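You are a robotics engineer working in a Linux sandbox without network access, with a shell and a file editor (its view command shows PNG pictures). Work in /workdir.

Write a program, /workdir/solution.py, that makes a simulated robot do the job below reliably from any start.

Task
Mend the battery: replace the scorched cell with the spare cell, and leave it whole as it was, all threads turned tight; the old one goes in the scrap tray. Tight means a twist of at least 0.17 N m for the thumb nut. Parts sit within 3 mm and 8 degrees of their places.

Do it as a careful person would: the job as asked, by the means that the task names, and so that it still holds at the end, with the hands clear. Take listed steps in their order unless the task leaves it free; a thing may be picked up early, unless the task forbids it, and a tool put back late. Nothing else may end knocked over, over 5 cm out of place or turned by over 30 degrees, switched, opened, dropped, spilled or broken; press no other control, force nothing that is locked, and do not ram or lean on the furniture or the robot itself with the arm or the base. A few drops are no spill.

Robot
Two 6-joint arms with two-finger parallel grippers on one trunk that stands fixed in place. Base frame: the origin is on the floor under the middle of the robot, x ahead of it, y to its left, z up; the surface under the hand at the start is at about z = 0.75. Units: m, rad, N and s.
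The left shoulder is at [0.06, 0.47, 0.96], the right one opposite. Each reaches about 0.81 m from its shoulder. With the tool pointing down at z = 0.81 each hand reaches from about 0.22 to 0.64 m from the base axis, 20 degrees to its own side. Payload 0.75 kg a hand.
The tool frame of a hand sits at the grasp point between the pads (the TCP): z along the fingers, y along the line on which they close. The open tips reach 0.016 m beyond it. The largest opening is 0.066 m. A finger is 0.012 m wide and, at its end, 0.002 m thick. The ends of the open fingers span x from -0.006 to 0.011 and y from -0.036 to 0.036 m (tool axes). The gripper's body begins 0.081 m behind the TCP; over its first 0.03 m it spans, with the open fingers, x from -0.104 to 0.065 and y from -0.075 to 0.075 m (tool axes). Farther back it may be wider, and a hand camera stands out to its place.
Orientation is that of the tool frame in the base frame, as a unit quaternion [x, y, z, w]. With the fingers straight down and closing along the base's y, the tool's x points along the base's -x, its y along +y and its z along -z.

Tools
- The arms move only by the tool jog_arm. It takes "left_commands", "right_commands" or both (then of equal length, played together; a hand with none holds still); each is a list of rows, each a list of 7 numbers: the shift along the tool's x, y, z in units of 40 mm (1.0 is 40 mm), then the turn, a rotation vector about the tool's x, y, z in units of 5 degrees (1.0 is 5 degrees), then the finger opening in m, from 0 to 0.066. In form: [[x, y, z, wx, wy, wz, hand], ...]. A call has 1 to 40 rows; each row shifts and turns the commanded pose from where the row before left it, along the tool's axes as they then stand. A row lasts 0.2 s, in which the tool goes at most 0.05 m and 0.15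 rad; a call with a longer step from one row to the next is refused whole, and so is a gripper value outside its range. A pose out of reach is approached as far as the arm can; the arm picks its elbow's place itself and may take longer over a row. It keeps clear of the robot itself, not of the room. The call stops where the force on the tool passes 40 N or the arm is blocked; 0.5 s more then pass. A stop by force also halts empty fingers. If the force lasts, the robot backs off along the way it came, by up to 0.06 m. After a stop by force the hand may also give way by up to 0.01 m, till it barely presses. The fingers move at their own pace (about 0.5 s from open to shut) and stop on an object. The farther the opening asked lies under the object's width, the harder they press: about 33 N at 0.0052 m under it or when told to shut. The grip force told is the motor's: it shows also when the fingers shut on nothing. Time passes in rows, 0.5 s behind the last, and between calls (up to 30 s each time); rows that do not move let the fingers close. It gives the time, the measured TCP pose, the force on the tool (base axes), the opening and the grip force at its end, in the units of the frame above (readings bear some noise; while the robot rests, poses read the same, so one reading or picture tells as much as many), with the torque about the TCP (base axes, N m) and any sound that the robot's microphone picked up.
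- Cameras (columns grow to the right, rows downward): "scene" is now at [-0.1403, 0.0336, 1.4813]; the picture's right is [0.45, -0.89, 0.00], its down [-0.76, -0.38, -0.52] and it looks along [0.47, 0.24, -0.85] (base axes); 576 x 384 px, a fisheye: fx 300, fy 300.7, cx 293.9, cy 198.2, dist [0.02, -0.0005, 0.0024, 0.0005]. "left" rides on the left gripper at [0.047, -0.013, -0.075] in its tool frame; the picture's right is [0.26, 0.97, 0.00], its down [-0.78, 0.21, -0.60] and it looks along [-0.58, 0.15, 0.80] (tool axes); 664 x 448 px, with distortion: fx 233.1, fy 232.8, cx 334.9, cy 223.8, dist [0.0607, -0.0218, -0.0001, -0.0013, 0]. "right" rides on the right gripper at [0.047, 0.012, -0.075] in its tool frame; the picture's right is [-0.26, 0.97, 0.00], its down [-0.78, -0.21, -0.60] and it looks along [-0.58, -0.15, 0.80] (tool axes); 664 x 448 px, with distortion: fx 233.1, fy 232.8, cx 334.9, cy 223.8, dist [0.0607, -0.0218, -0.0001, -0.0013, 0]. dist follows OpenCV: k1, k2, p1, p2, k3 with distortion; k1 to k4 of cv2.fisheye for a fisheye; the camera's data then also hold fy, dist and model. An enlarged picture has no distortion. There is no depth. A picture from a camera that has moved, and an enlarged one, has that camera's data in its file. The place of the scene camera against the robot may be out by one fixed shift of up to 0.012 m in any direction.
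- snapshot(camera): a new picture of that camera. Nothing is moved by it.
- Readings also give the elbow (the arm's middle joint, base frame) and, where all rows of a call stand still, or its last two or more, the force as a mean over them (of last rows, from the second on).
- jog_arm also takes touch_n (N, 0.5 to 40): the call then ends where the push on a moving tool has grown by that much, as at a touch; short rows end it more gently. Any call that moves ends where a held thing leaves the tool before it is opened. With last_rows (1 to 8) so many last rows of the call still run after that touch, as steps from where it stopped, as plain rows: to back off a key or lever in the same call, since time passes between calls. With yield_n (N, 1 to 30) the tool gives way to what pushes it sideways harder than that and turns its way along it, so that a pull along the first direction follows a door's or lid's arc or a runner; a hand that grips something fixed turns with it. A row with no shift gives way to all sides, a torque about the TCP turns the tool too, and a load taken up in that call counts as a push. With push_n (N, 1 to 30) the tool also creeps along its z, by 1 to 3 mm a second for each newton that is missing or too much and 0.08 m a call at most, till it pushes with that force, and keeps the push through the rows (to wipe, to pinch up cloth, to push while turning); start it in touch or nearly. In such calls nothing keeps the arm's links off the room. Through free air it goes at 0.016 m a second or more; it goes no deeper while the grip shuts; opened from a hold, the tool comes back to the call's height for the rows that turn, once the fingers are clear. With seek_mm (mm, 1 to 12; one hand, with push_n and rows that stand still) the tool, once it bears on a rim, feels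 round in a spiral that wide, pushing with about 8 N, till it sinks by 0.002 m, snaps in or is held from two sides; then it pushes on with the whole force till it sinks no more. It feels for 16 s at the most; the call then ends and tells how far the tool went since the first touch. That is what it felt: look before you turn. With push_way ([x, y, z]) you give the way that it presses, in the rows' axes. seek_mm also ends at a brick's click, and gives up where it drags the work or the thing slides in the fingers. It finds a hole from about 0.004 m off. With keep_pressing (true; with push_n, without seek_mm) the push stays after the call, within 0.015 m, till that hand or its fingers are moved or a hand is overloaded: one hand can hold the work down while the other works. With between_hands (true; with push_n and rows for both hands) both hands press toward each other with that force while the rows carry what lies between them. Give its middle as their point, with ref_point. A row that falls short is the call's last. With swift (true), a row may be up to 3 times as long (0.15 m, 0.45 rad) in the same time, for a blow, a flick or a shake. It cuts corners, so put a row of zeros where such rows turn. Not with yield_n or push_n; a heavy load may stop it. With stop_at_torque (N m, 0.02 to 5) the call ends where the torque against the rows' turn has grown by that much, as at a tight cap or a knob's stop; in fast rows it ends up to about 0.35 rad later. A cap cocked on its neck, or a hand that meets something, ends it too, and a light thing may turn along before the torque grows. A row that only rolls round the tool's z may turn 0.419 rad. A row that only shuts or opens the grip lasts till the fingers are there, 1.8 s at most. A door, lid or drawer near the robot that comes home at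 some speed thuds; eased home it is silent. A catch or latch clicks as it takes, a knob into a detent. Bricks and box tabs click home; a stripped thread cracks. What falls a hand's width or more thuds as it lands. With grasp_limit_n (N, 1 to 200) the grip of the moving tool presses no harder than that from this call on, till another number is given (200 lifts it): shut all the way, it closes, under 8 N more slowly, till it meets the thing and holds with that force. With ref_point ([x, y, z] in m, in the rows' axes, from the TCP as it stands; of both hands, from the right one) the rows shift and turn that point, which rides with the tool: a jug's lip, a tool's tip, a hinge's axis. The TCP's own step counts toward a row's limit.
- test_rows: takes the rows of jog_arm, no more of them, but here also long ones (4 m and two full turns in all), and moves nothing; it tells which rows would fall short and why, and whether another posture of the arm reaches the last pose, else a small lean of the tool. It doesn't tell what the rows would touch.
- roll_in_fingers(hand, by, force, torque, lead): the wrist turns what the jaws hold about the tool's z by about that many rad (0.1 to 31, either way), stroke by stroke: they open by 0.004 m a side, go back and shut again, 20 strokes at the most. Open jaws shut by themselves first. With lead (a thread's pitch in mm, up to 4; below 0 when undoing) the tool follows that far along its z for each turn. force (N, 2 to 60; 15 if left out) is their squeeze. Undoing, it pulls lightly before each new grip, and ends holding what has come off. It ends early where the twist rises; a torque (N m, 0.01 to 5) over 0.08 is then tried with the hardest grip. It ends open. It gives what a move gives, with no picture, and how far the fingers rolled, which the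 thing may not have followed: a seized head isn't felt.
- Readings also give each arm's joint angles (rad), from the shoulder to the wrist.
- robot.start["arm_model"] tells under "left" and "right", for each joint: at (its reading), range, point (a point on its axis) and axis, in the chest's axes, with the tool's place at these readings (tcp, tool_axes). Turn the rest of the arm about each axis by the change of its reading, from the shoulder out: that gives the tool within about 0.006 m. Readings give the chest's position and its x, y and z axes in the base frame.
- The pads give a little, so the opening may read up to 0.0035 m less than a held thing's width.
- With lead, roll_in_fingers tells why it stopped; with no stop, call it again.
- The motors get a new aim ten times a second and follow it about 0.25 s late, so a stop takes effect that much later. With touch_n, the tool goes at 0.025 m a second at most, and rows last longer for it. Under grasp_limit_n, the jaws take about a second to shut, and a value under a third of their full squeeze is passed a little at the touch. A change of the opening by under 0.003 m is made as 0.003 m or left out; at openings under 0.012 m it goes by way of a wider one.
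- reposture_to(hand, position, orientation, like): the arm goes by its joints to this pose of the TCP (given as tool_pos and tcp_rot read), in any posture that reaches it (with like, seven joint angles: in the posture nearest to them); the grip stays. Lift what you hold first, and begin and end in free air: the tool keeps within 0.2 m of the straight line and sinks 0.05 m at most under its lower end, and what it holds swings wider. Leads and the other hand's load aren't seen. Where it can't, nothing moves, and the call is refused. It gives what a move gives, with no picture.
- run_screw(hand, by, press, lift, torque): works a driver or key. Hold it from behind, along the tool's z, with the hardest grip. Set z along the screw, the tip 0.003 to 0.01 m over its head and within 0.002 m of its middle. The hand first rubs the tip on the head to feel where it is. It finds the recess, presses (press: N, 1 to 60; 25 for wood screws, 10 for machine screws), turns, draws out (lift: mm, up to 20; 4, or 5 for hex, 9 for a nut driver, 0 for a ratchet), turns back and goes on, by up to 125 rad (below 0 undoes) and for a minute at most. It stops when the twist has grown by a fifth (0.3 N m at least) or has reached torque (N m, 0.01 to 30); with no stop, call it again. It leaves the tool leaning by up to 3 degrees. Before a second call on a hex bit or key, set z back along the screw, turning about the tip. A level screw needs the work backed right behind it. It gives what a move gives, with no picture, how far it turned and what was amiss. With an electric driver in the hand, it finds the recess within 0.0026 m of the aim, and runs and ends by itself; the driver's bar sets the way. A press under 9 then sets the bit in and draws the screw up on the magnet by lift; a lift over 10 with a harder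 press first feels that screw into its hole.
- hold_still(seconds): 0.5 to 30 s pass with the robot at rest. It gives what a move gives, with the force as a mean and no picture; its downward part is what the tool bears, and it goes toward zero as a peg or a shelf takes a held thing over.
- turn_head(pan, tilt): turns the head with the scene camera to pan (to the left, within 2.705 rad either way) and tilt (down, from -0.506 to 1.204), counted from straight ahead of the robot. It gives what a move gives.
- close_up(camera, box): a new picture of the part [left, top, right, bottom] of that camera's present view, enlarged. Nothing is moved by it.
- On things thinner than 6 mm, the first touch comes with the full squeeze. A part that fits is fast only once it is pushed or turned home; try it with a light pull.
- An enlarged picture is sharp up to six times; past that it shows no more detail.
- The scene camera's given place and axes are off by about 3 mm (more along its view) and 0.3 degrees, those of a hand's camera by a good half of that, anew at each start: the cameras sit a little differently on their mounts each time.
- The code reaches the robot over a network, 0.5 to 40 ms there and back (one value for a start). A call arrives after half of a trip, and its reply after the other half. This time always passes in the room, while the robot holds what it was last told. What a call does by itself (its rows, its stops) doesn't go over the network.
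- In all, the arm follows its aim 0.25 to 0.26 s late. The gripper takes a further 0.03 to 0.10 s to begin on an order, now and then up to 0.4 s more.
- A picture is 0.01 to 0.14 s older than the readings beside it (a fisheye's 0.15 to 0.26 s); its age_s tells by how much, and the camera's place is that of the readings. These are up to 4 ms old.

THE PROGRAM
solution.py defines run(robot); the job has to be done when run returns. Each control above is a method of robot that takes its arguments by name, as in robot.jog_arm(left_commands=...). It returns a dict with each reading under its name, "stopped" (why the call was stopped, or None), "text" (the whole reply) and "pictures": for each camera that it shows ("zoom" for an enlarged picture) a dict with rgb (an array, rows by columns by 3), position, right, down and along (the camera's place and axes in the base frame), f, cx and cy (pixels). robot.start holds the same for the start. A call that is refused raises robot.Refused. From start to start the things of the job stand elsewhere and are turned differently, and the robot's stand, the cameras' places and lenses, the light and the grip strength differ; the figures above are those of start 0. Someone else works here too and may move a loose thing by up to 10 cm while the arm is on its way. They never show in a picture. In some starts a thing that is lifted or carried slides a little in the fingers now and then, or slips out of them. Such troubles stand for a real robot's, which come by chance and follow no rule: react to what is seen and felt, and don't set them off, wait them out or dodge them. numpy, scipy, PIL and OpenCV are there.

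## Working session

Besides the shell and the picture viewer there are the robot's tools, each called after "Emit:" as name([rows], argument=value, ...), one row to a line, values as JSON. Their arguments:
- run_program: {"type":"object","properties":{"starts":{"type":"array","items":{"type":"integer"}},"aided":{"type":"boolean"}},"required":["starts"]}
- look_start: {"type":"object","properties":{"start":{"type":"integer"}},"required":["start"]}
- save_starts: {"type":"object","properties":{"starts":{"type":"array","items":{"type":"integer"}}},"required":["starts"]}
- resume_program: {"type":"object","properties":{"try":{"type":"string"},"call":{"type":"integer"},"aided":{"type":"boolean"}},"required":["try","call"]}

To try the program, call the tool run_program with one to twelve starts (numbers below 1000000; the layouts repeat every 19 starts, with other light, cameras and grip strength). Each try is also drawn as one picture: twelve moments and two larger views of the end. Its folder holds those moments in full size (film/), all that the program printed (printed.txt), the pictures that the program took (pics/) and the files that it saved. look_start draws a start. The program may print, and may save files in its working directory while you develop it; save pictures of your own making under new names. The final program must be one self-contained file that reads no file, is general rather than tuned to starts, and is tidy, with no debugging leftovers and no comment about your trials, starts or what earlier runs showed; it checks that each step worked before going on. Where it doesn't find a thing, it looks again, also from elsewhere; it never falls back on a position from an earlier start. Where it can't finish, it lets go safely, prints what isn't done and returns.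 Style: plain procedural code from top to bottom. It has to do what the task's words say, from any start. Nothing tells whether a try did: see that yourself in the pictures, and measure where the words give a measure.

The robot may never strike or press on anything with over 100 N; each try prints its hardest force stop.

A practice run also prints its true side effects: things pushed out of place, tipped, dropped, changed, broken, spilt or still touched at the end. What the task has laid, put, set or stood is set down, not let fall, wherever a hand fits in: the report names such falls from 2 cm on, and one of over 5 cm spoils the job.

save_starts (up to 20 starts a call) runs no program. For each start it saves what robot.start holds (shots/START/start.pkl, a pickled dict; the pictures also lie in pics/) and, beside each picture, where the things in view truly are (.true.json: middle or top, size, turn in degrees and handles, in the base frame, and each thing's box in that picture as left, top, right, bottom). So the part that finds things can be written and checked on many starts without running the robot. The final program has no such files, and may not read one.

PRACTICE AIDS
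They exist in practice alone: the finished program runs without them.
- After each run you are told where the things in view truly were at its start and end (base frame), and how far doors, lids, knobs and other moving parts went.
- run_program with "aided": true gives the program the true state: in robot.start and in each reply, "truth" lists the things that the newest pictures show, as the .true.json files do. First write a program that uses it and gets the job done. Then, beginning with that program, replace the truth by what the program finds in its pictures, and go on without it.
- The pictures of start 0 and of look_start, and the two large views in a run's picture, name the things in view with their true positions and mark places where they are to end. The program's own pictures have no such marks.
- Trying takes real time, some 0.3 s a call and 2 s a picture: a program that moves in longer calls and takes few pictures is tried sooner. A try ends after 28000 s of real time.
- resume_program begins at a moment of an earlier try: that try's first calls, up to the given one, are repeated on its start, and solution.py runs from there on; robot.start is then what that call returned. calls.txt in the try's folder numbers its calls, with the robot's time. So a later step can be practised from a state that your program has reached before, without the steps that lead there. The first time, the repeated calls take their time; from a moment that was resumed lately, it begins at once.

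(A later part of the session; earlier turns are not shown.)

```bash
cd /workdir && awk '$2>880 && $2<1180' runs/047_start340/calls.txt | awk '{printf "%s:%s:%s ", $1,$2,substr($4,1,4)} END{print ""}' | fold -w 200; ls runs/047_start340/pics | grep png | awk -F_ '$1>690' | tr '\n' ' '; cat /tmp/mm.py
```

```text
717:880.5:jog_ 718:881.4:jog_ 719:882.3:jog_ 720:883.2:jog_ 721:892.9:jog_ 722:892.9:snap 723:893.4:clos 724:894.5:jog_ 725:901.7:jog_ 726:901.7:snap 727:901.9:clos 728:903.0:jog_ 729:903.9:jog_ 730:9
04.8:jog_ 731:915.4:jog_ 732:915.4:snap 733:915.7:clos 734:916.8:jog_ 735:924.0:jog_ 736:924.0:snap 737:924.2:clos 738:925.3:jog_ 739:926.2:jog_ 740:927.1:jog_ 741:935.3:jog_ 742:936.2:jog_ 743:943.2:
jog_ 744:943.2:snap 745:943.4:clos 746:944.5:jog_ 747:945.4:jog_ 748:946.3:jog_ 749:947.2:jog_ 750:948.1:jog_ 751:949.0:jog_ 752:949.9:jog_ 753:950.9:jog_ 754:951.9:jog_ 755:952.8:jog_ 756:953.7:jog_ 
757:954.6:jog_ 758:964.3:jog_ 759:965.2:jog_ 760:972.2:jog_ 761:972.2:snap 762:972.4:clos 763:973.4:jog_ 764:974.5:jog_ 765:975.5:jog_ 766:976.6:jog_ 767:977.5:jog_ 768:978.4:jog_ 769:987.3:jog_ 770:9
88.2:jog_ 771:995.2:jog_ 772:995.2:snap 773:995.4:clos 774:996.5:jog_ 775:997.4:jog_ 776:998.3:jog_ 777:999.2:jog_ 778:1008.2:jog_ 779:1009.1:jog_ 780:1016.2:jog_ 781:1016.2:snap 782:1016.4:clos 783:1
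017.5:jog_ 784:1018.4:jog_ 785:1019.3:jog_ 786:1020.2:jog_ 787:1021.2:jog_ 788:1022.1:jog_ 789:1023.0:jog_ 790:1024.3:jog_ 791:1031.2:jog_ 792:1032.2:jog_ 793:1039.3:jog_ 794:1039.3:snap 795:1039.5:cl
os 796:1040.6:jog_ 797:1041.5:jog_ 798:1042.4:jog_ 799:1043.3:jog_ 800:1044.2:jog_ 801:1045.1:jog_ 802:1046.0:jog_ 803:1047.0:jog_ 804:1047.9:jog_ 805:1048.8:jog_ 806:1049.7:jog_ 807:1050.6:jog_ 808:1
051.5:jog_ 809:1052.4:jog_ 810:1062.2:jog_ 811:1063.1:jog_ 812:1070.2:jog_ 813:1070.2:snap 814:1070.4:clos 815:1071.5:jog_ 816:1072.5:jog_ 817:1073.4:jog_ 818:1074.3:jog_ 819:1075.4:jog_ 820:1076.3:jo
g_ 821:1077.2:jog_ 822:1078.1:jog_ 823:1079.0:jog_ 824:1080.0:jog_ 825:1080.9:jog_ 826:1081.8:jog_ 827:1082.7:jog_ 828:1083.6:jog_ 829:1084.5:jog_ 830:1085.5:jog_ 831:1086.4:jog_ 832:1087.3:jog_ 833:1
097.8:jog_ 834:1098.7:jog_ 835:1105.6:jog_ 836:1105.7:snap 837:1105.9:clos 838:1107.0:jog_ 839:1107.9:jog_ 840:1108.8:jog_ 841:1109.7:jog_ 842:1110.6:jog_ 843:1111.5:jog_ 844:1112.5:jog_ 845:1113.5:jo
g_ 846:1121.6:jog_ 847:1122.5:jog_ 848:1129.6:jog_ 849:1129.6:snap 850:1129.8:clos 851:1130.9:jog_ 852:1131.8:jog_ 853:1132.7:jog_ 854:1133.7:jog_ 855:1134.7:jog_ 856:1135.6:jog_ 857:1136.5:jog_ 858:1
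137.4:jog_ 859:1138.3:jog_ 860:1139.2:jog_ 861:1140.2:jog_ 862:1141.1:jog_ 863:1142.0:jog_ 864:1142.9:jog_ 865:1143.8:jog_ 866:1144.7:jog_ 867:1145.7:jog_ 868:1146.6:jog_ 869:1147.5:jog_ 870:1148.4:jo
g_ 871:1149.8:jog_ 872:1150.9:jog_ 873:1157.7:jog_ 874:1159.0:jog_ 875:1159.9:jog_ 876:1165.5:jog_ 877:1165.5:snap 878:1165.6:clos 879:1171.7:jog_ 880:1171.7:snap 881:1172.9:jog_ 882:1172.9:snap 883:1
175.1:jog_ 884:1175.1:snap 885:1175.4:clos 886:1176.4:jog_ 887:1177.4:jog_ 888:1178.3:jog_ 889:1179.2:jog_ 
1010_scene.png 1011_zoom.png 1013_left.png 1015_left.png 1017_left.png 1018_zoom.png 1046_left.png 1047_zoom.png 1061_left.png 1062_left.png 1063_zoom.png 692_right.png 693_zoom.png 700_right.png 701_zoom.png 703_right.png 704_right.png 705_zoom.png 710_right.png 711_zoom.png 715_right.png 716_zoom.png 718_right.png 723_right.png 724_zoom.png 726_right.png 727_zoom.png 731_right.png 732_zoom.png 734_right.png 739_right.png 740_zoom.png 744_right.png 745_zoom.png 747_right.png 753_right.png 754_zoom.png 758_right.png 759_zoom.png 761_right.png 762_zoom.png 765_right.png 766_zoom.png 772_right.png 773_zoom.png 777_right.png 778_zoom.png 783_right.png 784_zoom.png 787_right.png 788_zoom.png 795_right.png 796_zoom.png 813_right.png 814_zoom.png 824_right.png 825_zoom.png 834_right.png 835_zoom.png 847_right.png 848_zoom.png 867_right.png 868_zoom.png 890_right.png 891_zoom.png 904_right.png 905_zoom.png 932_scene.png 933_zoom.png 935_left.png 937_left.png 939_left.png 940_zoom.png 948_left.png 949_zoom.png 957_left.png 958_zoom.png 967_left.png 968_zoom.png 977_left.png 978_zoom.png 986_left.png 987_zoom.png import sys,glob,cv2; sys.path.insert(0,'/workdir/dev'); import lib
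# usage: mm.py run cols w idx...
run,cols,w=sys.argv[1],int(sys.argv[2]),int(sys.argv[3]); F=[]
for a in sys.argv[4:]:
    r=run
    if ':' in a: r,a=a.split(':')
    F+=sorted(glob.glob('/workdir/runs/%s/pics/%03d_*.png'%(r,int(a))))
lib.montage([cv2.imread(f)[...,::-1] for f in F],cols,'/workdir/pics/m.png',size=(w,int(w*448/664)),labels=[f.split('/')[-3][9:]+' '+f.split('/')[-1][:-4] for f in F])
```

```bash
cd /workdir && cat src/d_arm.py src/i_handle.py
```

```text
# ---------------------------------------------------------------- the arms

SIDES = ("right", "left")
OTHER = {"right": "left", "left": "right"}
SHOULDER = {"left": A([0.06, 0.47, 0.96]), "right": A([0.06, -0.47, 0.96])}
UPPER_ARM, FOREARM, HAND = 0.30594, 0.3, 0.1997
LOWEST = A([-120, -40, 34, -125, 16, -169]) * DEG
HIGHEST = A([120, 76, 150, 125, 119, 169]) * DEG
OPEN = 0.066
YAWS = np.arange(-180, 180, 15) * DEG


def tool(point, yaw, tilt=0.0, pad=(0, 0, 0)):
    """The hand over a point, with pad (mm, its own axes) on it. It leans towards yaw, its camera's far side."""
    R = about_z(yaw) @ about_y(np.pi + tilt)
    return pose(point - R @ pad * MM, R)


def forward(side, q):
    """The hand's pose at these joint angles."""
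    upper = about_z(q[0]) @ about_y(q[1])
    fore = upper @ about_y(q[2])
    R = fore @ about_z(q[3]) @ about_y(q[4]) @ about_z(q[5])
    return pose(SHOULDER[side] + UPPER_ARM * upper[:, 2] + FOREARM * fore[:, 2] + HAND * R[:, 2], R)


def joints(side, T):
    """The joint angles for this pose of the hand, with the elbow up."""
    w = T[:3, 3] - HAND * T[:3, 2] - SHOULDER[side]
    elbow = np.arccos(np.clip((w @ w - UPPER_ARM ** 2 - FOREARM ** 2) / (2 * UPPER_ARM * FOREARM), -1, 1))
    lean = np.arctan2(np.hypot(*w[:2]), w[2]) - np.arctan2(np.sin(elbow), UPPER_ARM / FOREARM + np.cos(elbow))
    M = (about_z(heading(w)) @ about_y(lean + elbow)).T @ T[:3, :3]
    return A([heading(w), lean, elbow, heading(M[:, 2]), np.arccos(min(M[2, 2], 1)), np.arctan2(M[2, 1], -M[2, 0])])


def true_pose(side, q):
    """Where the hand truly is at these joint readings."""
    return nudge(forward(side, q + ARMS[side]["offsets"]), ARMS[side]["error"])


def joints_for(side, T):
    """The joint readings at which the hand truly is at T."""
    return joints(side, nudge(T, -ARMS[side]["error"])) - ARMS[side]["offsets"]


def in_reach(side, T):
    q = joints_for(side, T)
    return np.all((LOWEST < q) & (q < HIGHEST))


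def reading(side):
    return pose(NOW[side + "_tool_pos"], Rotation.from_quat(NOW[side + "_tcp_rot"]).as_matrix())


def note(reply):
    NOW.update(reply)
    for side in SIDES:
        place(side, true_pose(side, joints(side, reading(side))))


def calibrate(side):
    """Takes the hand's pose in the model as true, and finds the joint offsets that best explain all such poses."""
    arm, q = ARMS[side], joints(side, reading(side))
    slope = A([between(reading(side), forward(side, q + 1e-6 * e)) / 1e-6 for e in np.eye(6)]).T
    equations = np.c_[slope, np.eye(6, 3), between(reading(side), at(side))]
    arm["seen"][tuple(np.round(q / (20 * DEG)))] = equations / np.repeat([1 * MM, 0.3 * DEG], 3)[:, None]
    every = np.concatenate([*arm["seen"].values(), np.eye(9, 10) / np.repeat([2 * DEG, 8 * MM], [6, 3])[:, None]])
    arm["offsets"] = np.linalg.lstsq(every[:, :9], every[:, 9], rcond=None)[0][:6]
    arm["error"] = between(forward(side, q + arm["offsets"]), at(side))


def lag(side, q, way):
    """How far each joint stays from its command while it turns in the given way: sag and friction."""
    out = UPPER_ARM * np.sin(q[1]) + FOREARM * np.sin(q[1] + q[2])
    friction = A([0.13, 0.35 + 1.75 * out, 0.3, 0.1, 0.17, 0.1])
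    return ARMS[side]["bias"] + (A([0, 3 * out - 0.85, 0, 0, 0, 0]) - way * friction) * DEG


def play(side, rows, **options):
    """Plays rows and one at rest. Tells whether they ran to their end, rather than into a stop at a torque."""
    rows = [[*map(float, row), float(ARMS[side]["gap"])] for row in rows + [np.zeros(6)]]
    for first in range(0, len(rows), 40):
        note(NOW["robot"].jog_arm(**{side + "_commands": rows[first:first + 40]}, **options))
        if NOW["stopped"]:
            ARMS[side]["aim"] = reading(side)
            if "torque grew" not in NOW["stopped"]:
                raise Mishap(f"the {side} arm was {NOW['stopped']}")
            return False
    return True


def rows_to(side, q, way):
    """The rows that bring the joints to q when they turn in the given way."""
    T0, T = ARMS[side]["aim"], forward(side, q - lag(side, q, way))
    ARMS[side]["aim"] = T
    shift, spin = T[:3, 3] - T0[:3, 3], turn_of(T0[:3, :3].T @ T[:3, :3])
    count = int(max(np.linalg.norm(shift) / 0.048, np.linalg.norm(spin) / 0.147)) + 1
    return [np.r_[shift @ T0[:3, :3] @ turn(spin * k / count) / 0.04, spin / (5 * DEG)] / count for k in range(count)]


def line(side, q0, q1, pace):
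    """Joint angles along the straight line from q0 to q1, the wrist rolling within its range."""
    T0, T1 = forward(side, q0), forward(side, q1)
    shift, spin = T1[:3, 3] - T0[:3, 3], np.cross(T0[:3, 2], T1[:3, 2])
    spin = unit(spin) * np.arctan2(np.linalg.norm(spin), T0[:3, 2] @ T1[:3, 2])
    count = int(max(np.linalg.norm(shift) / pace, np.hypot(np.linalg.norm(spin), q1[5] - q0[5]) / 0.125)) + 1
    return [np.r_[joints(side, pose(T0[:3, 3] + s * shift, turn(s * spin) @ T0[:3, :3]))[:5],
                  q0[5] + s * (q1[5] - q0[5])] for s in np.arange(1, count + 1) / count]


def move(side, *goals, pace=0.025, touching=False, **options):
    """Takes the hand through the goals, making up for the joints' lag, which it learns in free air."""
    steps = [joints(side, reading(side))]
    for goal in goals:
        steps += line(side, steps[-1], joints_for(side, goal), pace)
    rows, way = [], np.zeros(6)
    for before, q in zip(steps, steps[1:]):
        way = np.clip(way + (q - before) / (0.1 * DEG), -1, 1)
        rows += rows_to(side, q, way)
    done = play(side, rows, **options)
    if done and np.linalg.norm(between(reading(side), forward(side, steps[-1]))[:3]) > 0.022:
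        q = joints(side, reading(side))
        ARMS[side]["bias"] = np.zeros(6)
        ARMS[side]["aim"] = forward(side, q - lag(side, q, 0))
        raise Mishap(f"the {side} arm fell short")
    if done and not touching:
        ARMS[side]["bias"] += np.clip(0.4 * (joints(side, reading(side)) - steps[-1]), -0.5 * DEG, 0.5 * DEG)
    return done


def rest(side, down=0.0):
    """Takes the strain off the joints, so that they stay where they are or only lean down by so much."""
    play(side, rows_to(side, joints_for(side, above(at(side), -down)), 0))


def settle(side, T, across=0.7 * MM):
    """Moves to T till the hand is that near to it, and leaves the joints at rest there."""
    for _ in range(4):
        for _ in range(6):
            miss = between(at(side), T)
            if np.hypot(*miss[:2]) < across and abs(miss[2]) < 1.5 * MM and np.linalg.norm(miss[3:]) < 0.8 * DEG:
                break
            move(side, T, pace=0.01)
        before = reading(side)
        rest(side)
        if np.linalg.norm(between(before, reading(side))[:3]) < 2 * MM:
            return
        ARMS[side]["bias"] += 0.6 * (joints(side, reading(side)) - joints(side, before))


def roll(side, angle, step=0.41, **options):
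    """Rolls the hand, which points down, about itself: anticlockwise from above."""
    count = int(abs(angle) / step) + 1
    ARMS[side]["aim"] = ARMS[side]["aim"] @ pose(R=about_z(-angle))
    return play(side, [A([0, 0, 0, 0, 0, -angle / count / (5 * DEG)])] * count, **options)


def grip(side, gap):
    ARMS[side]["gap"] = gap
    play(side, [])


# ---------------------------------------------------------------- taking and setting down

# For each kind of thing and its seat in the pack: how deep it goes in, how closely it is aimed,
# and how far beside and above the seat it may seem to be once it is down.
FITS = {"nut": A([1.1, 0.8, 1.6, 1.5]) * MM, "lid": A([STUD_TOP - POST_TOP, 1, 6, 3]) * MM,
        "cell": A([SLOT_TOP - SLOT_FLOOR, 0.6, 6, 6]) * MM}


def check(side, name, spans=NEAR, zoom=(), free=None):
    """Measures a thing and the hand anew by the hand's camera, and makes sure that the thing is there."""
    tally = look(side, {name: free or spread(name)}, zoom, spans)
    if not shown(total(tally, name)):
        if WORLD[name]["on"] == "holder" and NOW["setbacks"] > 1:
            lose(name)
        raise Mishap(f"the {name} is not where it was thought to be")
    return tally


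def check_all(side, name, spans):
    """Checks a thing, and that none of the loose things in view has been moved."""
    tally = check(side, name, spans)
    for other in things():
        found, sought = total(tally, other)
        if not WORLD[other]["on"] and in_view(other, sought) and found < 0.3 * sought and NOW["setbacks"] < 3:
            raise Mishap(f"the {other} has been moved")


def feet(name):
    """The points of a thing that have to meet their places."""
    if WORLD[name]["kind"] == "lid":
        return carry(at(name), A([[0, y, 8] for y in POSTS]) * MM)
    lower = -round(at(name)[2, 2]) * 26 if WORLD[name]["kind"] == "cell" else 0
    return carry(at(name), [[0, 0, lower * MM]])


def reach(side, name, hold):
    """Brings the open fingers round a thing; hold is the hand's pose on it."""
    gap, over = OPENING[WORLD[name]["kind"]], above(at(name) @ hold, 0.04)
    park(OTHER[side])
    ARMS[side]["gap"] = OPEN if crowding(side, over, OPEN, riders(name)) < np.inf else gap
    travel(side, over)
    check_all(side, name, FAR)
    ARMS[side]["gap"] = gap
    for _ in range(3):
        move(side, above(at(name) @ hold, 0.035))
        check(side, name)
        if np.linalg.norm(between(at(side), at(name) @ hold)[:2]) < 0.003:
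            break
    if room(carry(above(at(name) @ hold, 0.003), np.r_[BODY_SKIN, fingers(gap)]), riders(name)) < 0.5 * MM:
        raise Mishap(f"the {side} hand has no room round the {name}")
    move(side, above(at(name) @ hold, 0.03), at(name) @ hold, pace=0.008)
    check(side, name, CLOSE, [at(name)[:3, 3]])
    settle(side, at(name) @ hold)


def holding(side, name):
    """Whether the shut fingers stand as far apart as the thing is wide."""
    return ARMS[side]["gap"] == 0 and -0.004 < NOW[side + "_finger_gap"] - WIDTH[WORLD[name]["kind"]] < 0.002


def grasp(side, name):
    grip(side, 0)
    if not holding(side, name):
        raise Mishap(f"the {side} hand did not get hold of the {name}")


def check_held(side, name, spans=NEAR, zoom=()):
    if not holding(side, name):
        raise Mishap(f"the {name} slipped out")
    check(side, name, spans, zoom, STILL_IN_HAND if spans == CLOSE else IN_HAND)


def lift(way, name):
    """Lifts a grasped thing and measures how it sits in the fingers; way is the side and the hold."""
    WORLD[name].update(on=way[0], way=way, fallen=False)
    middle = (inv(at(way[0])) @ at(name))[1, 3]
    place(name, nudge(at(name), np.r_[-middle * at(way[0])[:3, 1], 0, 0, 0]))
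    move(way[0], above(at(way[0]), 0.04), pace=0.008, touching=True)
    check_held(way[0], name, zoom=feet(name))


def set_down(side, name, base, seat):
    """Lowers a held thing till it rests; seat is its pose there, seen from the base."""
    def hand(height):
        return above(at(base) @ seat, height) @ inv(at(name)) @ at(side)

    def beside():
        return np.linalg.norm((carry(at(base) @ seat @ inv(at(name)), feet(name)) - feet(name))[:, :2], axis=1).max()

    def height():
        return (at(name) - at(base) @ seat)[2, 3]

    kind = WORLD[name]["kind"]
    depth, aim, slack, low = FITS[kind] if base == "holder" else (0, 3 * MM, 8 * MM, 9 * MM)
    # A stud draws a nut to its middle only if that comes down on it gently.
    levels = [0] if depth and kind == "nut" else np.arange(depth - 0.005, 0.003, -0.01)
    travel(side, hand(depth + 0.02))
    check_all(side, name, NEAR)
    check_held(side, name, zoom=feet(name))
    for _ in range(12):
        for _ in range(3):
            for _ in range(5):
                move(side, hand(depth + 0.004), pace=0.01)
                if beside() < aim and height() > depth + 0.0015:
                    break
            check_held(side, name, CLOSE, feet(name))
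            if beside() < 1.3 * aim:
                break
        for level in [*levels, -0.002]:
            move(side, hand(level), pace=0.004, touching=True)
            if height() > level + 0.004:
                break
        rest(side, 0.002)
        check_held(side, name, CLOSE, feet(name))
        if depth and kind == "cell" and abs(height() - depth) < 0.005:
            # It stands on the slot's rim, which tells its distance better than a picture does.
            ray = feet(name)[0] - camera_pose(NOW[side + " view"])[:3, 3]
            place(name, nudge(at(name), np.r_[ray * (depth - height()) / ray[2], 0, 0, 0]))
        if height() < low and beside() < slack or depth and kind == "nut" and not comes_off(side, name):
            return
        move(side, above(at(side), depth + 0.007 - height()), pace=0.008, touching=True)
    raise Mishap(f"the {name} does not go down into its place")


def release(side, name):
    """Lets go of a thing and makes sure that it stays."""
    seat = inv(at("holder")) @ at(name)
    grip(side, OPENING[WORLD[name]["kind"]])
    move(side, above(at(side), 0.04), pace=0.01)
    if WORLD[name]["on"]:
        look(side, {"holder": ON_A_SURFACE}, spans=FAR)
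    check(side, name, FAR if spread(name) == LYING else NEAR, [at(name)[:3, 3]])
    if WORLD[name]["on"]:
        risen = (at(name) - at("holder") @ seat)[2, 3]
        place(name, at("holder") @ seat)
        if risen > 2.5 * MM:
            raise Mishap(f"the {name} is not down in its place")


def bring(name, goals):
    """Takes a thing to one of its goals, from hand to hand by way of the mat where it must.

    It rests there in the end, and the hand that still holds it is given."""
    for _ in range(5):
        way, hold, base, seat, last = plan(name, goals())
        side = way[0]
        WORLD[name]["failed"].append(way)
        if WORLD[name]["on"] != side:
            reach(side, name, hold)
            grasp(side, name)
            lift(way, name)
        set_down(side, name, base, seat)
        WORLD[name]["failed"].pop()
        WORLD[name]["on"] = base if base == "holder" else None
        place(name, at(base) @ seat)
        if last:
            return side
        release(side, name)
    raise Mishap(f"the {name} did not get to its place")
```

```bash
cd /workdir && python /tmp/mm.py 047_start340 5 330 758 761 765 772 777 783 787 795 813 824 834 847 867 890 904; cp pics/m.png pics/m340.png; ls runs/047_start359/pics | grep png | awk -F_ '$1>300' | tr '\n' ' '; cat runs/047_start359/printed.txt
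```

```text
305_right.png 306_zoom.png 312_right.png 313_zoom.png 316_right.png 317_zoom.png 320_right.png 321_zoom.png 324_right.png 325_zoom.png 328_right.png 329_zoom.png 333_right.png 334_zoom.png 336_right.png 338_right.png 339_zoom.png 341_right.png 342_right.png 343_zoom.png 345_right.png 346_zoom.png 349_right.png 350_zoom.png 353_right.png 354_zoom.png 357_right.png 359_right.png 361_right.png 362_zoom.png 369_scene.png 370_zoom.png 371_zoom.png 372_zoom.png 373_zoom.png 375_right.png 377_scene.png 378_zoom.png 379_zoom.png 380_zoom.png 381_zoom.png 383_right.png 385_scene.png 386_zoom.png 387_zoom.png 388_zoom.png 389_zoom.png 391_right.png 393_scene.png 394_zoom.png 395_zoom.png 396_zoom.png 397_zoom.png 399_right.png 401_scene.png 402_zoom.png 403_zoom.png 404_zoom.png 405_zoom.png 407_right.png Trouble: the right arm was stopped in row 7 (right hand): the held thing left the tool; the commanded pose is now the measured one.
Trouble: the board is not where it was thought to be.
Trouble: the board is not where it was thought to be.
Trouble: the board is not where it was thought to be.
Trouble: the board is not where it was thought to be.
Trouble: the board is not where it was thought to be.
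Gave up, as it went wrong too often. Not done: take off the lid; find the scorched cell; lay the scorched cell in the tray; put in the spare cell; put the lid on; put on and tighten the nut on the black post; put on and tighten the nut on the red post.
```

View /workdir/pics/m340.png

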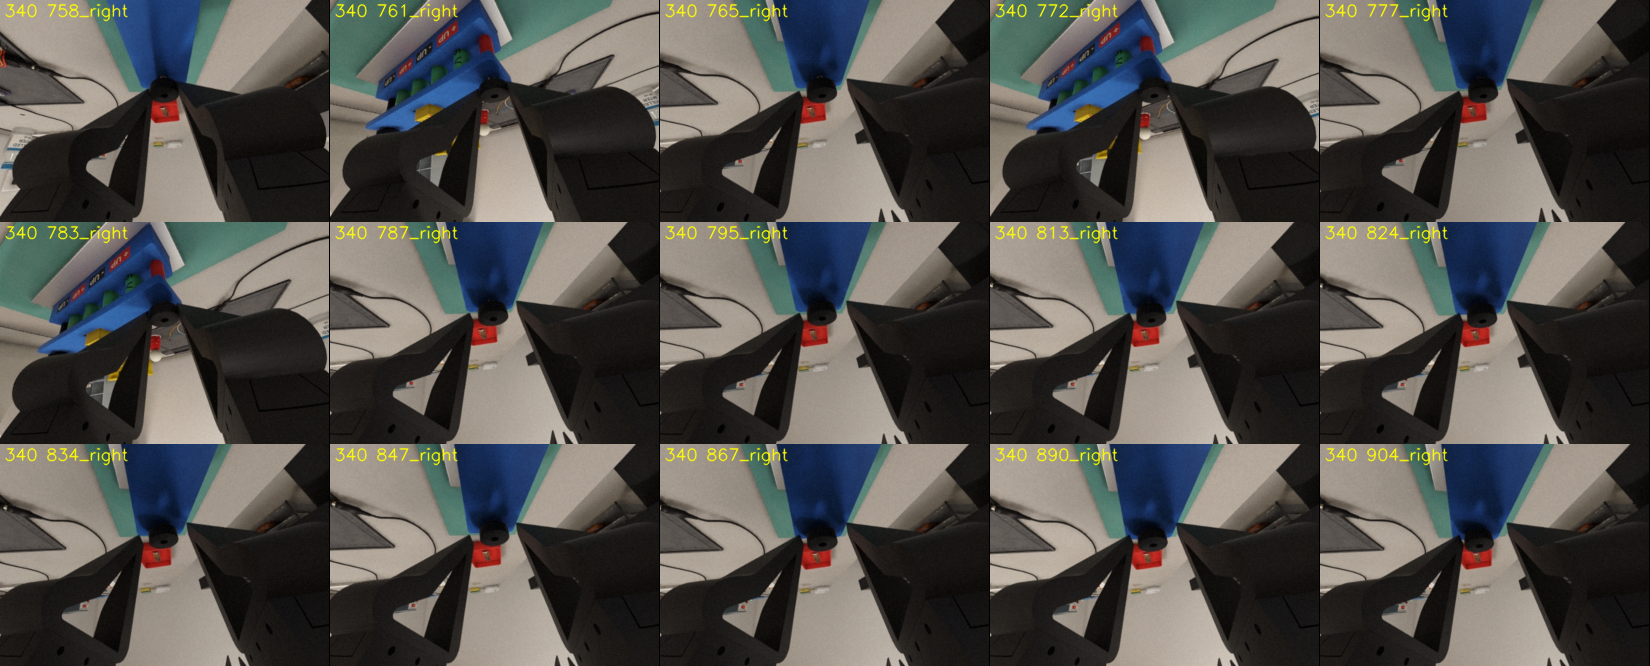

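```bash
cd /workdir && cat src/h_plan.py src/g_survey.py
```

```text
# ---------------------------------------------------------------- planning how to move a thing

# Width of each kind of thing where it is held, and the opening with which the fingers go round it.
WIDTH = {"nut": 0.0245, "lid": 0.0254, "cell": 0.018}
OPENING = {"nut": 0.04, "lid": 0.042, "cell": 0.033}
PAD = (2.5, 0, 12)
LINE_OF_SIGHT = (-0.455, 0.89)  # x and z from a hand's camera to its pads; a cell held that way hides its own foot
NUT_TILTS = np.array([0, -15, -20, -25, -30, -35]) * DEG


def nut_hand(T, yaw, tilt):
    return tool(carry(T, [0, 0, 9.5 * MM]), yaw, tilt, PAD if tilt else (0, 0, 11))


def turning_room(name, T, sides=SIDES, tilts=NUT_TILTS):
    """The side, the lean of its hand and the range of yaws with which a nut at T is best turned."""
    options = []
    for side in sides:
        yaws = heading(T[:3, 3] - SHOULDER[side]) + np.arange(-162, 163, 6) * DEG
        for tilt in tilts:
            free = [crowding(side, nut_hand(T, yaw, tilt), OPENING["nut"], [name]) < np.inf for yaw in yaws]
            steps = np.diff(np.r_[0, free, 0])
            for first, end in zip(np.flatnonzero(steps > 0), np.flatnonzero(steps < 0)):
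                options.append((yaws[end - 1] - yaws[first] + 2 * tilt, side, tilt, yaws[first], yaws[end - 1]))
    if not options or max(options)[0] < -20 * DEG:
        raise Mishap(f"no hand has room to turn the {name}")
    return max(options)[1:]


def hands(name, T, in_the_pack):
    """The poses of a hand that holds a thing at T, each with a label for how the thing then sits in it."""
    kind, axis = WORLD[name]["kind"], T[:3, 2]
    if kind == "nut":
        return [(tilt, nut_hand(T, yaw, tilt)) for tilt in NUT_TILTS for yaw in YAWS]
    if kind == "lid":
        return [((yaw, tilt), T @ tool(A([0, 0, 17.5 * MM]), yaw * DEG, tilt * DEG, PAD))
                for yaw in (0, 180) for tilt in (-30, -20, -10, 0, 10, 20)]
    found = []
    for tilt in (np.arange(-30, 31, 10) if in_the_pack else np.arange(-80, 51, 10)) * DEG:
        for yaw in YAWS if abs(axis[2]) > 0.7 else heading(axis) + A([0, np.pi]):
            x, _, z = axis @ tool(T[:3, 3], yaw, tilt)[:3, :3]
            point = T[:3, 3] - np.clip(8 * z, -1, 1) * 0.016 * axis
            if abs(A([x, z]) @ LINE_OF_SIGHT) < np.cos(15 * DEG):
                found.append((round(np.arctan2(x, z) / (10 * DEG)) % 36, tool(point, yaw, tilt, PAD)))
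    return found


def ways(name, T, in_the_pack, wanted=None):
    """For each side and hold of a thing at T, the easiest pose of the hand that has room, and its cost."""
    if in_the_pack and WORLD[name]["kind"] == "nut":
        side, tilt, _, high = turning_room(name, T)
        return {(side, tilt): (0, nut_hand(T, high, tilt))} if wanted is None or (side, tilt) in wanted else {}
    options = [(strain(side, H), (side, hold), H) for hold, H in hands(name, T, in_the_pack) for side in SIDES
               if wanted is None or (side, hold) in wanted]
    found = {}
    for cost, way, H in sorted(options, key=lambda option: option[0]):
        best = found.get(way, [np.inf])[0]
        if cost + 0.4 < best:
            cost += crowding(way[0], H, OPENING[WORLD[name]["kind"]], riders(name))
            if cost < best:
                found[way] = (cost, H)
    return found


def spots(name, posed, count):
    """Free places for a thing that rests as posed(point) says: the roomiest in each 3 cm square, and their costs."""
    X, size, block = outline(name), 60, 15
    R = posed(np.zeros(3))[:3, :3]
    foot = WORLD[name]["shape"][0]["points"] @ R.T
    kernel = np.zeros((2 * size + 1,) * 2, np.uint8)
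    cv2.fillConvexPoly(kernel, cv2.convexHull(np.int32(np.round(foot[:, 1::-1] / PLAN_STEP) + size)), 1)
    clear = cv2.erode(NOW["free"], kernel)
    found = []
    for i in range(0, clear.shape[0], block):
        for j in range(0, clear.shape[1], block):
            part = clear[i:i + block, j:j + block]
            if part.max() > 0.006:
                p = ground(PLAN[i:i + block, j:j + block].reshape(-1, 2)[part.argmax()], set(things()) - {"mat"})
                T = posed(p)
                gap = min(part.max(), room(carry(above(T, 0.03), X), riders(name)),
                          distance(carry(T, X), riders(name) + ["mat"]).min())
                far = np.linalg.norm(T[:2, 3] - at(name)[:2, 3])
                if gap > 0.005:
                    found.append(("mat", T, 0.015 / gap + 4 * far + (p[2] < MAT_TOP - MM)))
    return sorted(found, key=lambda spot: spot[2])[:count]


def aside(name, laid_too=False):
    """Places to put a thing down for a while. A cell stands there, on either end, or may also be laid."""
    if WORLD[name]["kind"] != "cell":
        return spots(name, lambda p: resting(p, heading(at("holder")[:3, 0])), 80)
    found = spots(name, standing, 60) + spots(name, lambda p: standing(p, np.pi), 60)
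    for direction in YAWS[::3] if laid_too else []:
        found += spots(name, lambda p: lying(p, direction), 20)
    return found


def cheapest(name, stops, wanted=None):
    """For each way to hold a thing, the easiest of the stops: the cost, the hand's pose there and the stop."""
    best = {}
    for base, T, extra in stops:
        for way, (cost, H) in ways(name, T, base == "holder", wanted).items():
            if cost + extra < best.get(way, [np.inf])[0]:
                best[way] = (cost + extra, H, base, T)
    return best


def plan(name, goals):
    """The next leg on the easiest route to one of the goals (each what it rests on, a pose and a cost).

    Gives the side and hold, the hand's pose on the thing, what that is to rest on, its pose seen from there,
    and whether that is a goal."""
    on = WORLD[name]["on"]
    here = {WORLD[name]["way"]: (0, at(on))} if on in SIDES else ways(name, at(name), on == "holder")
    stops = goals
    for relays in range(3):
        legs = cheapest(name, stops, here)
        if legs:
            break
        onward = cheapest(name, stops)
        stops = [(base, T, extra + min(costs)) for base, T, extra in aside(name, relays > 0)
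                 if (costs := [cost + onward[way][0] for way, (cost, _) in ways(name, T, False, onward).items()])]
    else:
        raise Mishap(f"no hand has a way to move the {name}")
    way = min(legs, key=lambda way: here[way][0] + legs[way][0] + WORLD[name]["failed"].count(way))
    _, H, base, T = legs[way]
    hold = inv(at(name)) @ here[way][1]
    if WORLD[name]["kind"] != "lid":
        T = T @ pose(R=about_z(heading((inv(T) @ H @ inv(hold))[:3, 0])))
    return way, hold, base, inv(at(base)) @ T, not relays


# ---------------------------------------------------------------- finding the things

# The colour by which each kind of thing is sought, the height at which it shows, and its area there (mm2).
SIGNS = {"mat": ("teal", MAT_TOP, (15000, 80000)), "holder": ("blue", 0.81, (2500, 30000)),
         "tray": ("red", 0.77, (5000, 20000)), "lid": ("blue", 0.765, (3000, 14000)),
         "nut": ("black", 0.765, None), "cell": (None, 0.762, (150, 2500))}


def ground(p, skip=()):
    """The point under or over p on which a thing would come to rest."""
    names = [name for name in things() if name not in skip and family(name)[-1] not in SIDES]
    return A([p[0], p[1], max(TABLE_TOP, 2 - cast(names, A([p[0], p[1], 2]), A([-UP]))[0][0])])


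def supports(view, X, height):
    """The points on which a thing may rest if the picture shows it at X, so high over them."""
    eye = camera_pose(view)[:3, 3]

    def under(level):
        return eye + (X - eye) * (level + height - eye[2]) / (X - eye)[2] - height * UP

    tops = [(ground(under(level))[2], level) for level in np.arange(TABLE_TOP, 0.86, 0.003)]
    return [under(top) for top in sorted({round(top, 3) for top, level in tops if abs(top - level) < 0.008})]


def resting(p, direction=0.0, height=0.0, lean=0.0):
    return pose(p + height * MM * UP, about_z(direction) @ about_y(lean))


def standing(p, lean=0.0):
    return resting(p, 0, CELL_LENGTH / 2, lean)


def lying(p, direction):
    return resting(p, direction, CELL_RADIUS, np.pi / 2)


def guesses(name, view, middle, direction):
    """The poses in which a thing might make a patch with this middle and direction."""
    kind = WORLD[name]["kind"]
    both = (direction, direction + np.pi)
    if kind == "cell":
        # A streak of glare may leave only one half of it coloured.
        shifts = np.outer([0, -0.005, 0.005], about_z(direction)[:, 1])
        return ([standing(p, lean) for p in supports(view, middle, 0.028) for lean in (0, np.pi)]
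                + [lying(p + shift, way) for p in supports(view, middle, 0.009) for way in both for shift in shifts])
    if kind == "nut":
        return [resting(p + 0.008 * about_z(way)[:, 0]) for p in supports(view, middle, 0.009) for way in YAWS[::6]]
    if kind == "mat":
        return [pose(middle, about_z(way + np.pi / 2)) for way in both]
    if kind == "tray":
        return [resting(ground(middle), direction)]
    # The pack and its lid face about the way that they faced before, at first the robot.
    before = heading(WORLD[name].get("last", pose())[:3, 0])
    facing = max(A(both) + np.pi / 2, key=lambda way: np.cos(way - before))
    return [resting(p, facing) for p in (supports(view, middle, 0.01) if kind == "lid" else [ground(middle)])]


def detail(view, name, X):
    """The picture, enlarged round X if the thing that is sought there is small."""
    return close_up(view["node"], X, 0.07) if WORLD[name]["kind"] in SMALL else view


def inside_another(name):
    middle = at(name)[:3, 3] + 0.006 * UP
    return WORLD[name]["kind"] in SMALL and distance(A([middle]), [name, "room for the lid"])[0] < 0.003


def search(view, name):
    """Tries the patches in a picture that might be the thing. Tells whether one is."""
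    colour, height, areas = SIGNS[WORLD[name]["kind"]]
    colour = colour or WORLD[name]["shape"][0]["colour"]
    found = patches(view, colour, height, areas) if areas else []
    if colour in ("black", "brown"):
        found += dark_spots(view, height)
    if "last" in WORLD[name]:
        found.sort(key=lambda patch: np.linalg.norm(patch[0][:2] - WORLD[name]["last"][:2, 3]))
    for middle, direction in found[:8]:
        poses = guesses(name, view, middle, direction)
        if poses and best_guess(detail(view, name, middle), name, poses) > 30 and not inside_another(name):
            return True
        place(name, NOWHERE)
    return False


def overview():
    """The scene camera's enlarged picture of the work place, with the hands out of its way."""
    for side in SIDES:
        park(side)
    picture("scene")
    return close_up("scene", carry(at("mat"), [0, 0.11, 0]), 0.37)


def look_over(side, x, y):
    """Looks down from high over a point of the mat, if that hand gets there."""
    point = carry(at("mat"), [x, y, 0.2])
    T = min((tool(point, yaw, tilt) for yaw in YAWS for tilt in (0, -30 * DEG)), key=lambda T: strain(side, T))
    if crowding(side, T, OPEN) == np.inf:
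        return False
    park(OTHER[side])
    travel(side, T)
    return shown(look(side, {}, spans=FAR)["mat"])


def outlooks():
    """Pictures of the work place, each from another side."""
    yield overview()
    for side in SIDES:
        for x, y in ((-0.05, 0), (0.1, 0), (-0.05, 0.25), (0.1, 0.25)):
            if not load(side) and look_over(side, x, y):
                yield NOW[side + " view"]


def lose(name):
    """Takes a thing out of the model till it is found again."""
    if at(name)[2, 3] < 2:
        WORLD[name]["last"] = at(name)
    WORLD[name]["on"] = None
    place(name, NOWHERE)


def in_its_seat(view, name):
    """Whether a thing that has a seat in the pack is there."""
    if WORLD[name]["seat"] is None:
        return False
    view = detail(view, name, (at("holder") @ WORLD[name]["seat"])[:3, 3])
    fit([view], riders("holder"), {"holder": ON_A_SURFACE}, NEAR)
    WORLD[name]["on"] = "holder"
    T = at("holder") @ WORLD[name]["seat"]
    if not best_guess(view, name, [T, above(T, 0.005)], NEAR):
        lose(name)
    return bool(WORLD[name]["on"])


def find(name, first_view):
    """Searches for a thing in a picture, and if it is not there, from other sides."""
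    lose(name)
    if not any(in_its_seat(view, name) or search(view, name) for view in chain([first_view], outlooks())):
        raise Mishap(f"the {name} was not found")


def map_free_space(view):
    """Notes for each point of the plan how far the bare mat or the bare table reaches round it."""
    rgb, X = from_above(view, MAT_TOP)
    out = (np.abs(carry(inv(at("mat")), X))[..., :2] - MAT[0]["half"][:2]).max(-1)
    mat = (colour_maps(np.maximum(rgb, 0))[..., COLOURS.index("teal")] > 0.5) & (out < 0)
    shade = rgb / np.median(rgb[(out > 0.01) & (out < 0.04)], 0)
    table = (np.ptp(shade, axis=-1) < 0.12) & (np.abs(shade.mean(-1) - 1) < 0.25) & (out > 0) & (out < 0.2)
    NOW["free"] = PLAN_STEP * sum(cv2.distanceTransform(np.uint8(bare), cv2.DIST_L2, 5) for bare in (mat, table))


def stays(view, name):
    """Whether the scene camera shows a thing about where the model has it. If not quite, the model follows."""
    was = at(name)
    if was[2, 3] > 2:
        return False
    WORLD[name]["last"] = was
    there = best_guess(detail(view, name, was[:3, 3]), name, [was], NEAR)
    if there and np.abs(carry(at(name), outline(name)) - carry(was, outline(name))).max() < 0.005:
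        place(name, was)
    return there


def survey():
    """Checks that the loose things are where they were, and searches for those that are not."""
    view = overview()
    lost = [name for name in things() if not WORLD[name]["on"] and not stays(view, name)]
    for name in lost:
        WORLD[name]["fallen"] = WORLD[name]["kind"] in WIDTH and "last" in WORLD[name]
        find(name, view)
        if name == "holder":
            NOW["home"] = at("holder")
    map_free_space(view)


def add(name, kind, shape, on=None, seat=None):
    WORLD[name] = dict(kind=kind, shape=shape, on=on, seat=seat, T=at(on) @ seat if on else NOWHERE,
                       fallen=False, failed=[])


def in_pack(y, z, lean=0.0):
    return pose(A([0, y, z]) * MM, about_y(lean))


def in_slot(k):
    """A cell in a slot, from the red post on; plus and minus point up by turns, as the labels say."""
    return in_pack(SLOTS[k], SLOT_FLOOR + CELL_LENGTH / 2, np.pi * (k % 2))


def begin(robot):
    """Takes both hands up and aside, out of the scene camera's way."""
    NOW.update(robot.start, robot=robot, setbacks=0)
    WORLD["platform"] = dict(T=pose(), solid=PLATFORM)
    for side in SIDES:
        WORLD[side] = dict(T=reading(side))
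        ARMS[side] = dict(aim=reading(side), gap=OPEN, mount_errors=[], seen={},
                          offsets=np.zeros(6), error=np.zeros(6), bias=np.zeros(6))
    for side in SIDES:
        high = pose([*at(side)[:2, 3], parked(side)[2, 3]], at(side)[:3, :3])
        move(side, drawn_in(side, high), parked(side))


def find_the_mat():
    """Turns the head till the scene camera shows the mat, from which all else is measured."""
    add("mat", "mat", MAT)
    for pan in (0.0, 0.5, -0.5):
        note(NOW["robot"].turn_head(pan=pan, tilt=0.95))
        WORLD.pop("scene", None)
        if search(picture("scene"), "mat"):
            break
    else:
        raise Mishap("the mat was not found")
    fit([overview()], ["mat"], {"mat": ON_A_SURFACE, "scene": SCENE_SPREAD})
    WORLD["surroundings"] = dict(T=at("mat"), solid=SURROUNDINGS)


def add_the_things():
    """Puts the closed pack, the tray and the spare cell into the model, with their places still unknown."""
    add("holder", "holder", HOLDER)
    for k, name in enumerate(CELLS):
        add(name, "cell", cell_shape(), "holder", in_slot(k))
    add("board", "lid", BOARD, "holder", in_pack(0, POST_TOP))
    add("cover", "cover", COVER, "board", in_pack(0, 2))
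    for name, y in NUTS.items():
        add(name, "nut", NUT, "holder", in_pack(y, COVER_TOP))
    add("tray", "tray", TRAY)
    add("spare cell", "cell", cell_shape())


def measure_the_hands():
    """Has each hand look at the mat from high up, to learn how far its readings are off."""
    for side, y in (("left", 0.12), ("right", -0.03)):
        if not any(look_over(side, x, y) for x in (-0.05, -0.1, 0.0)):
            raise Mishap(f"the {side} hand's camera does not find the mat")
```

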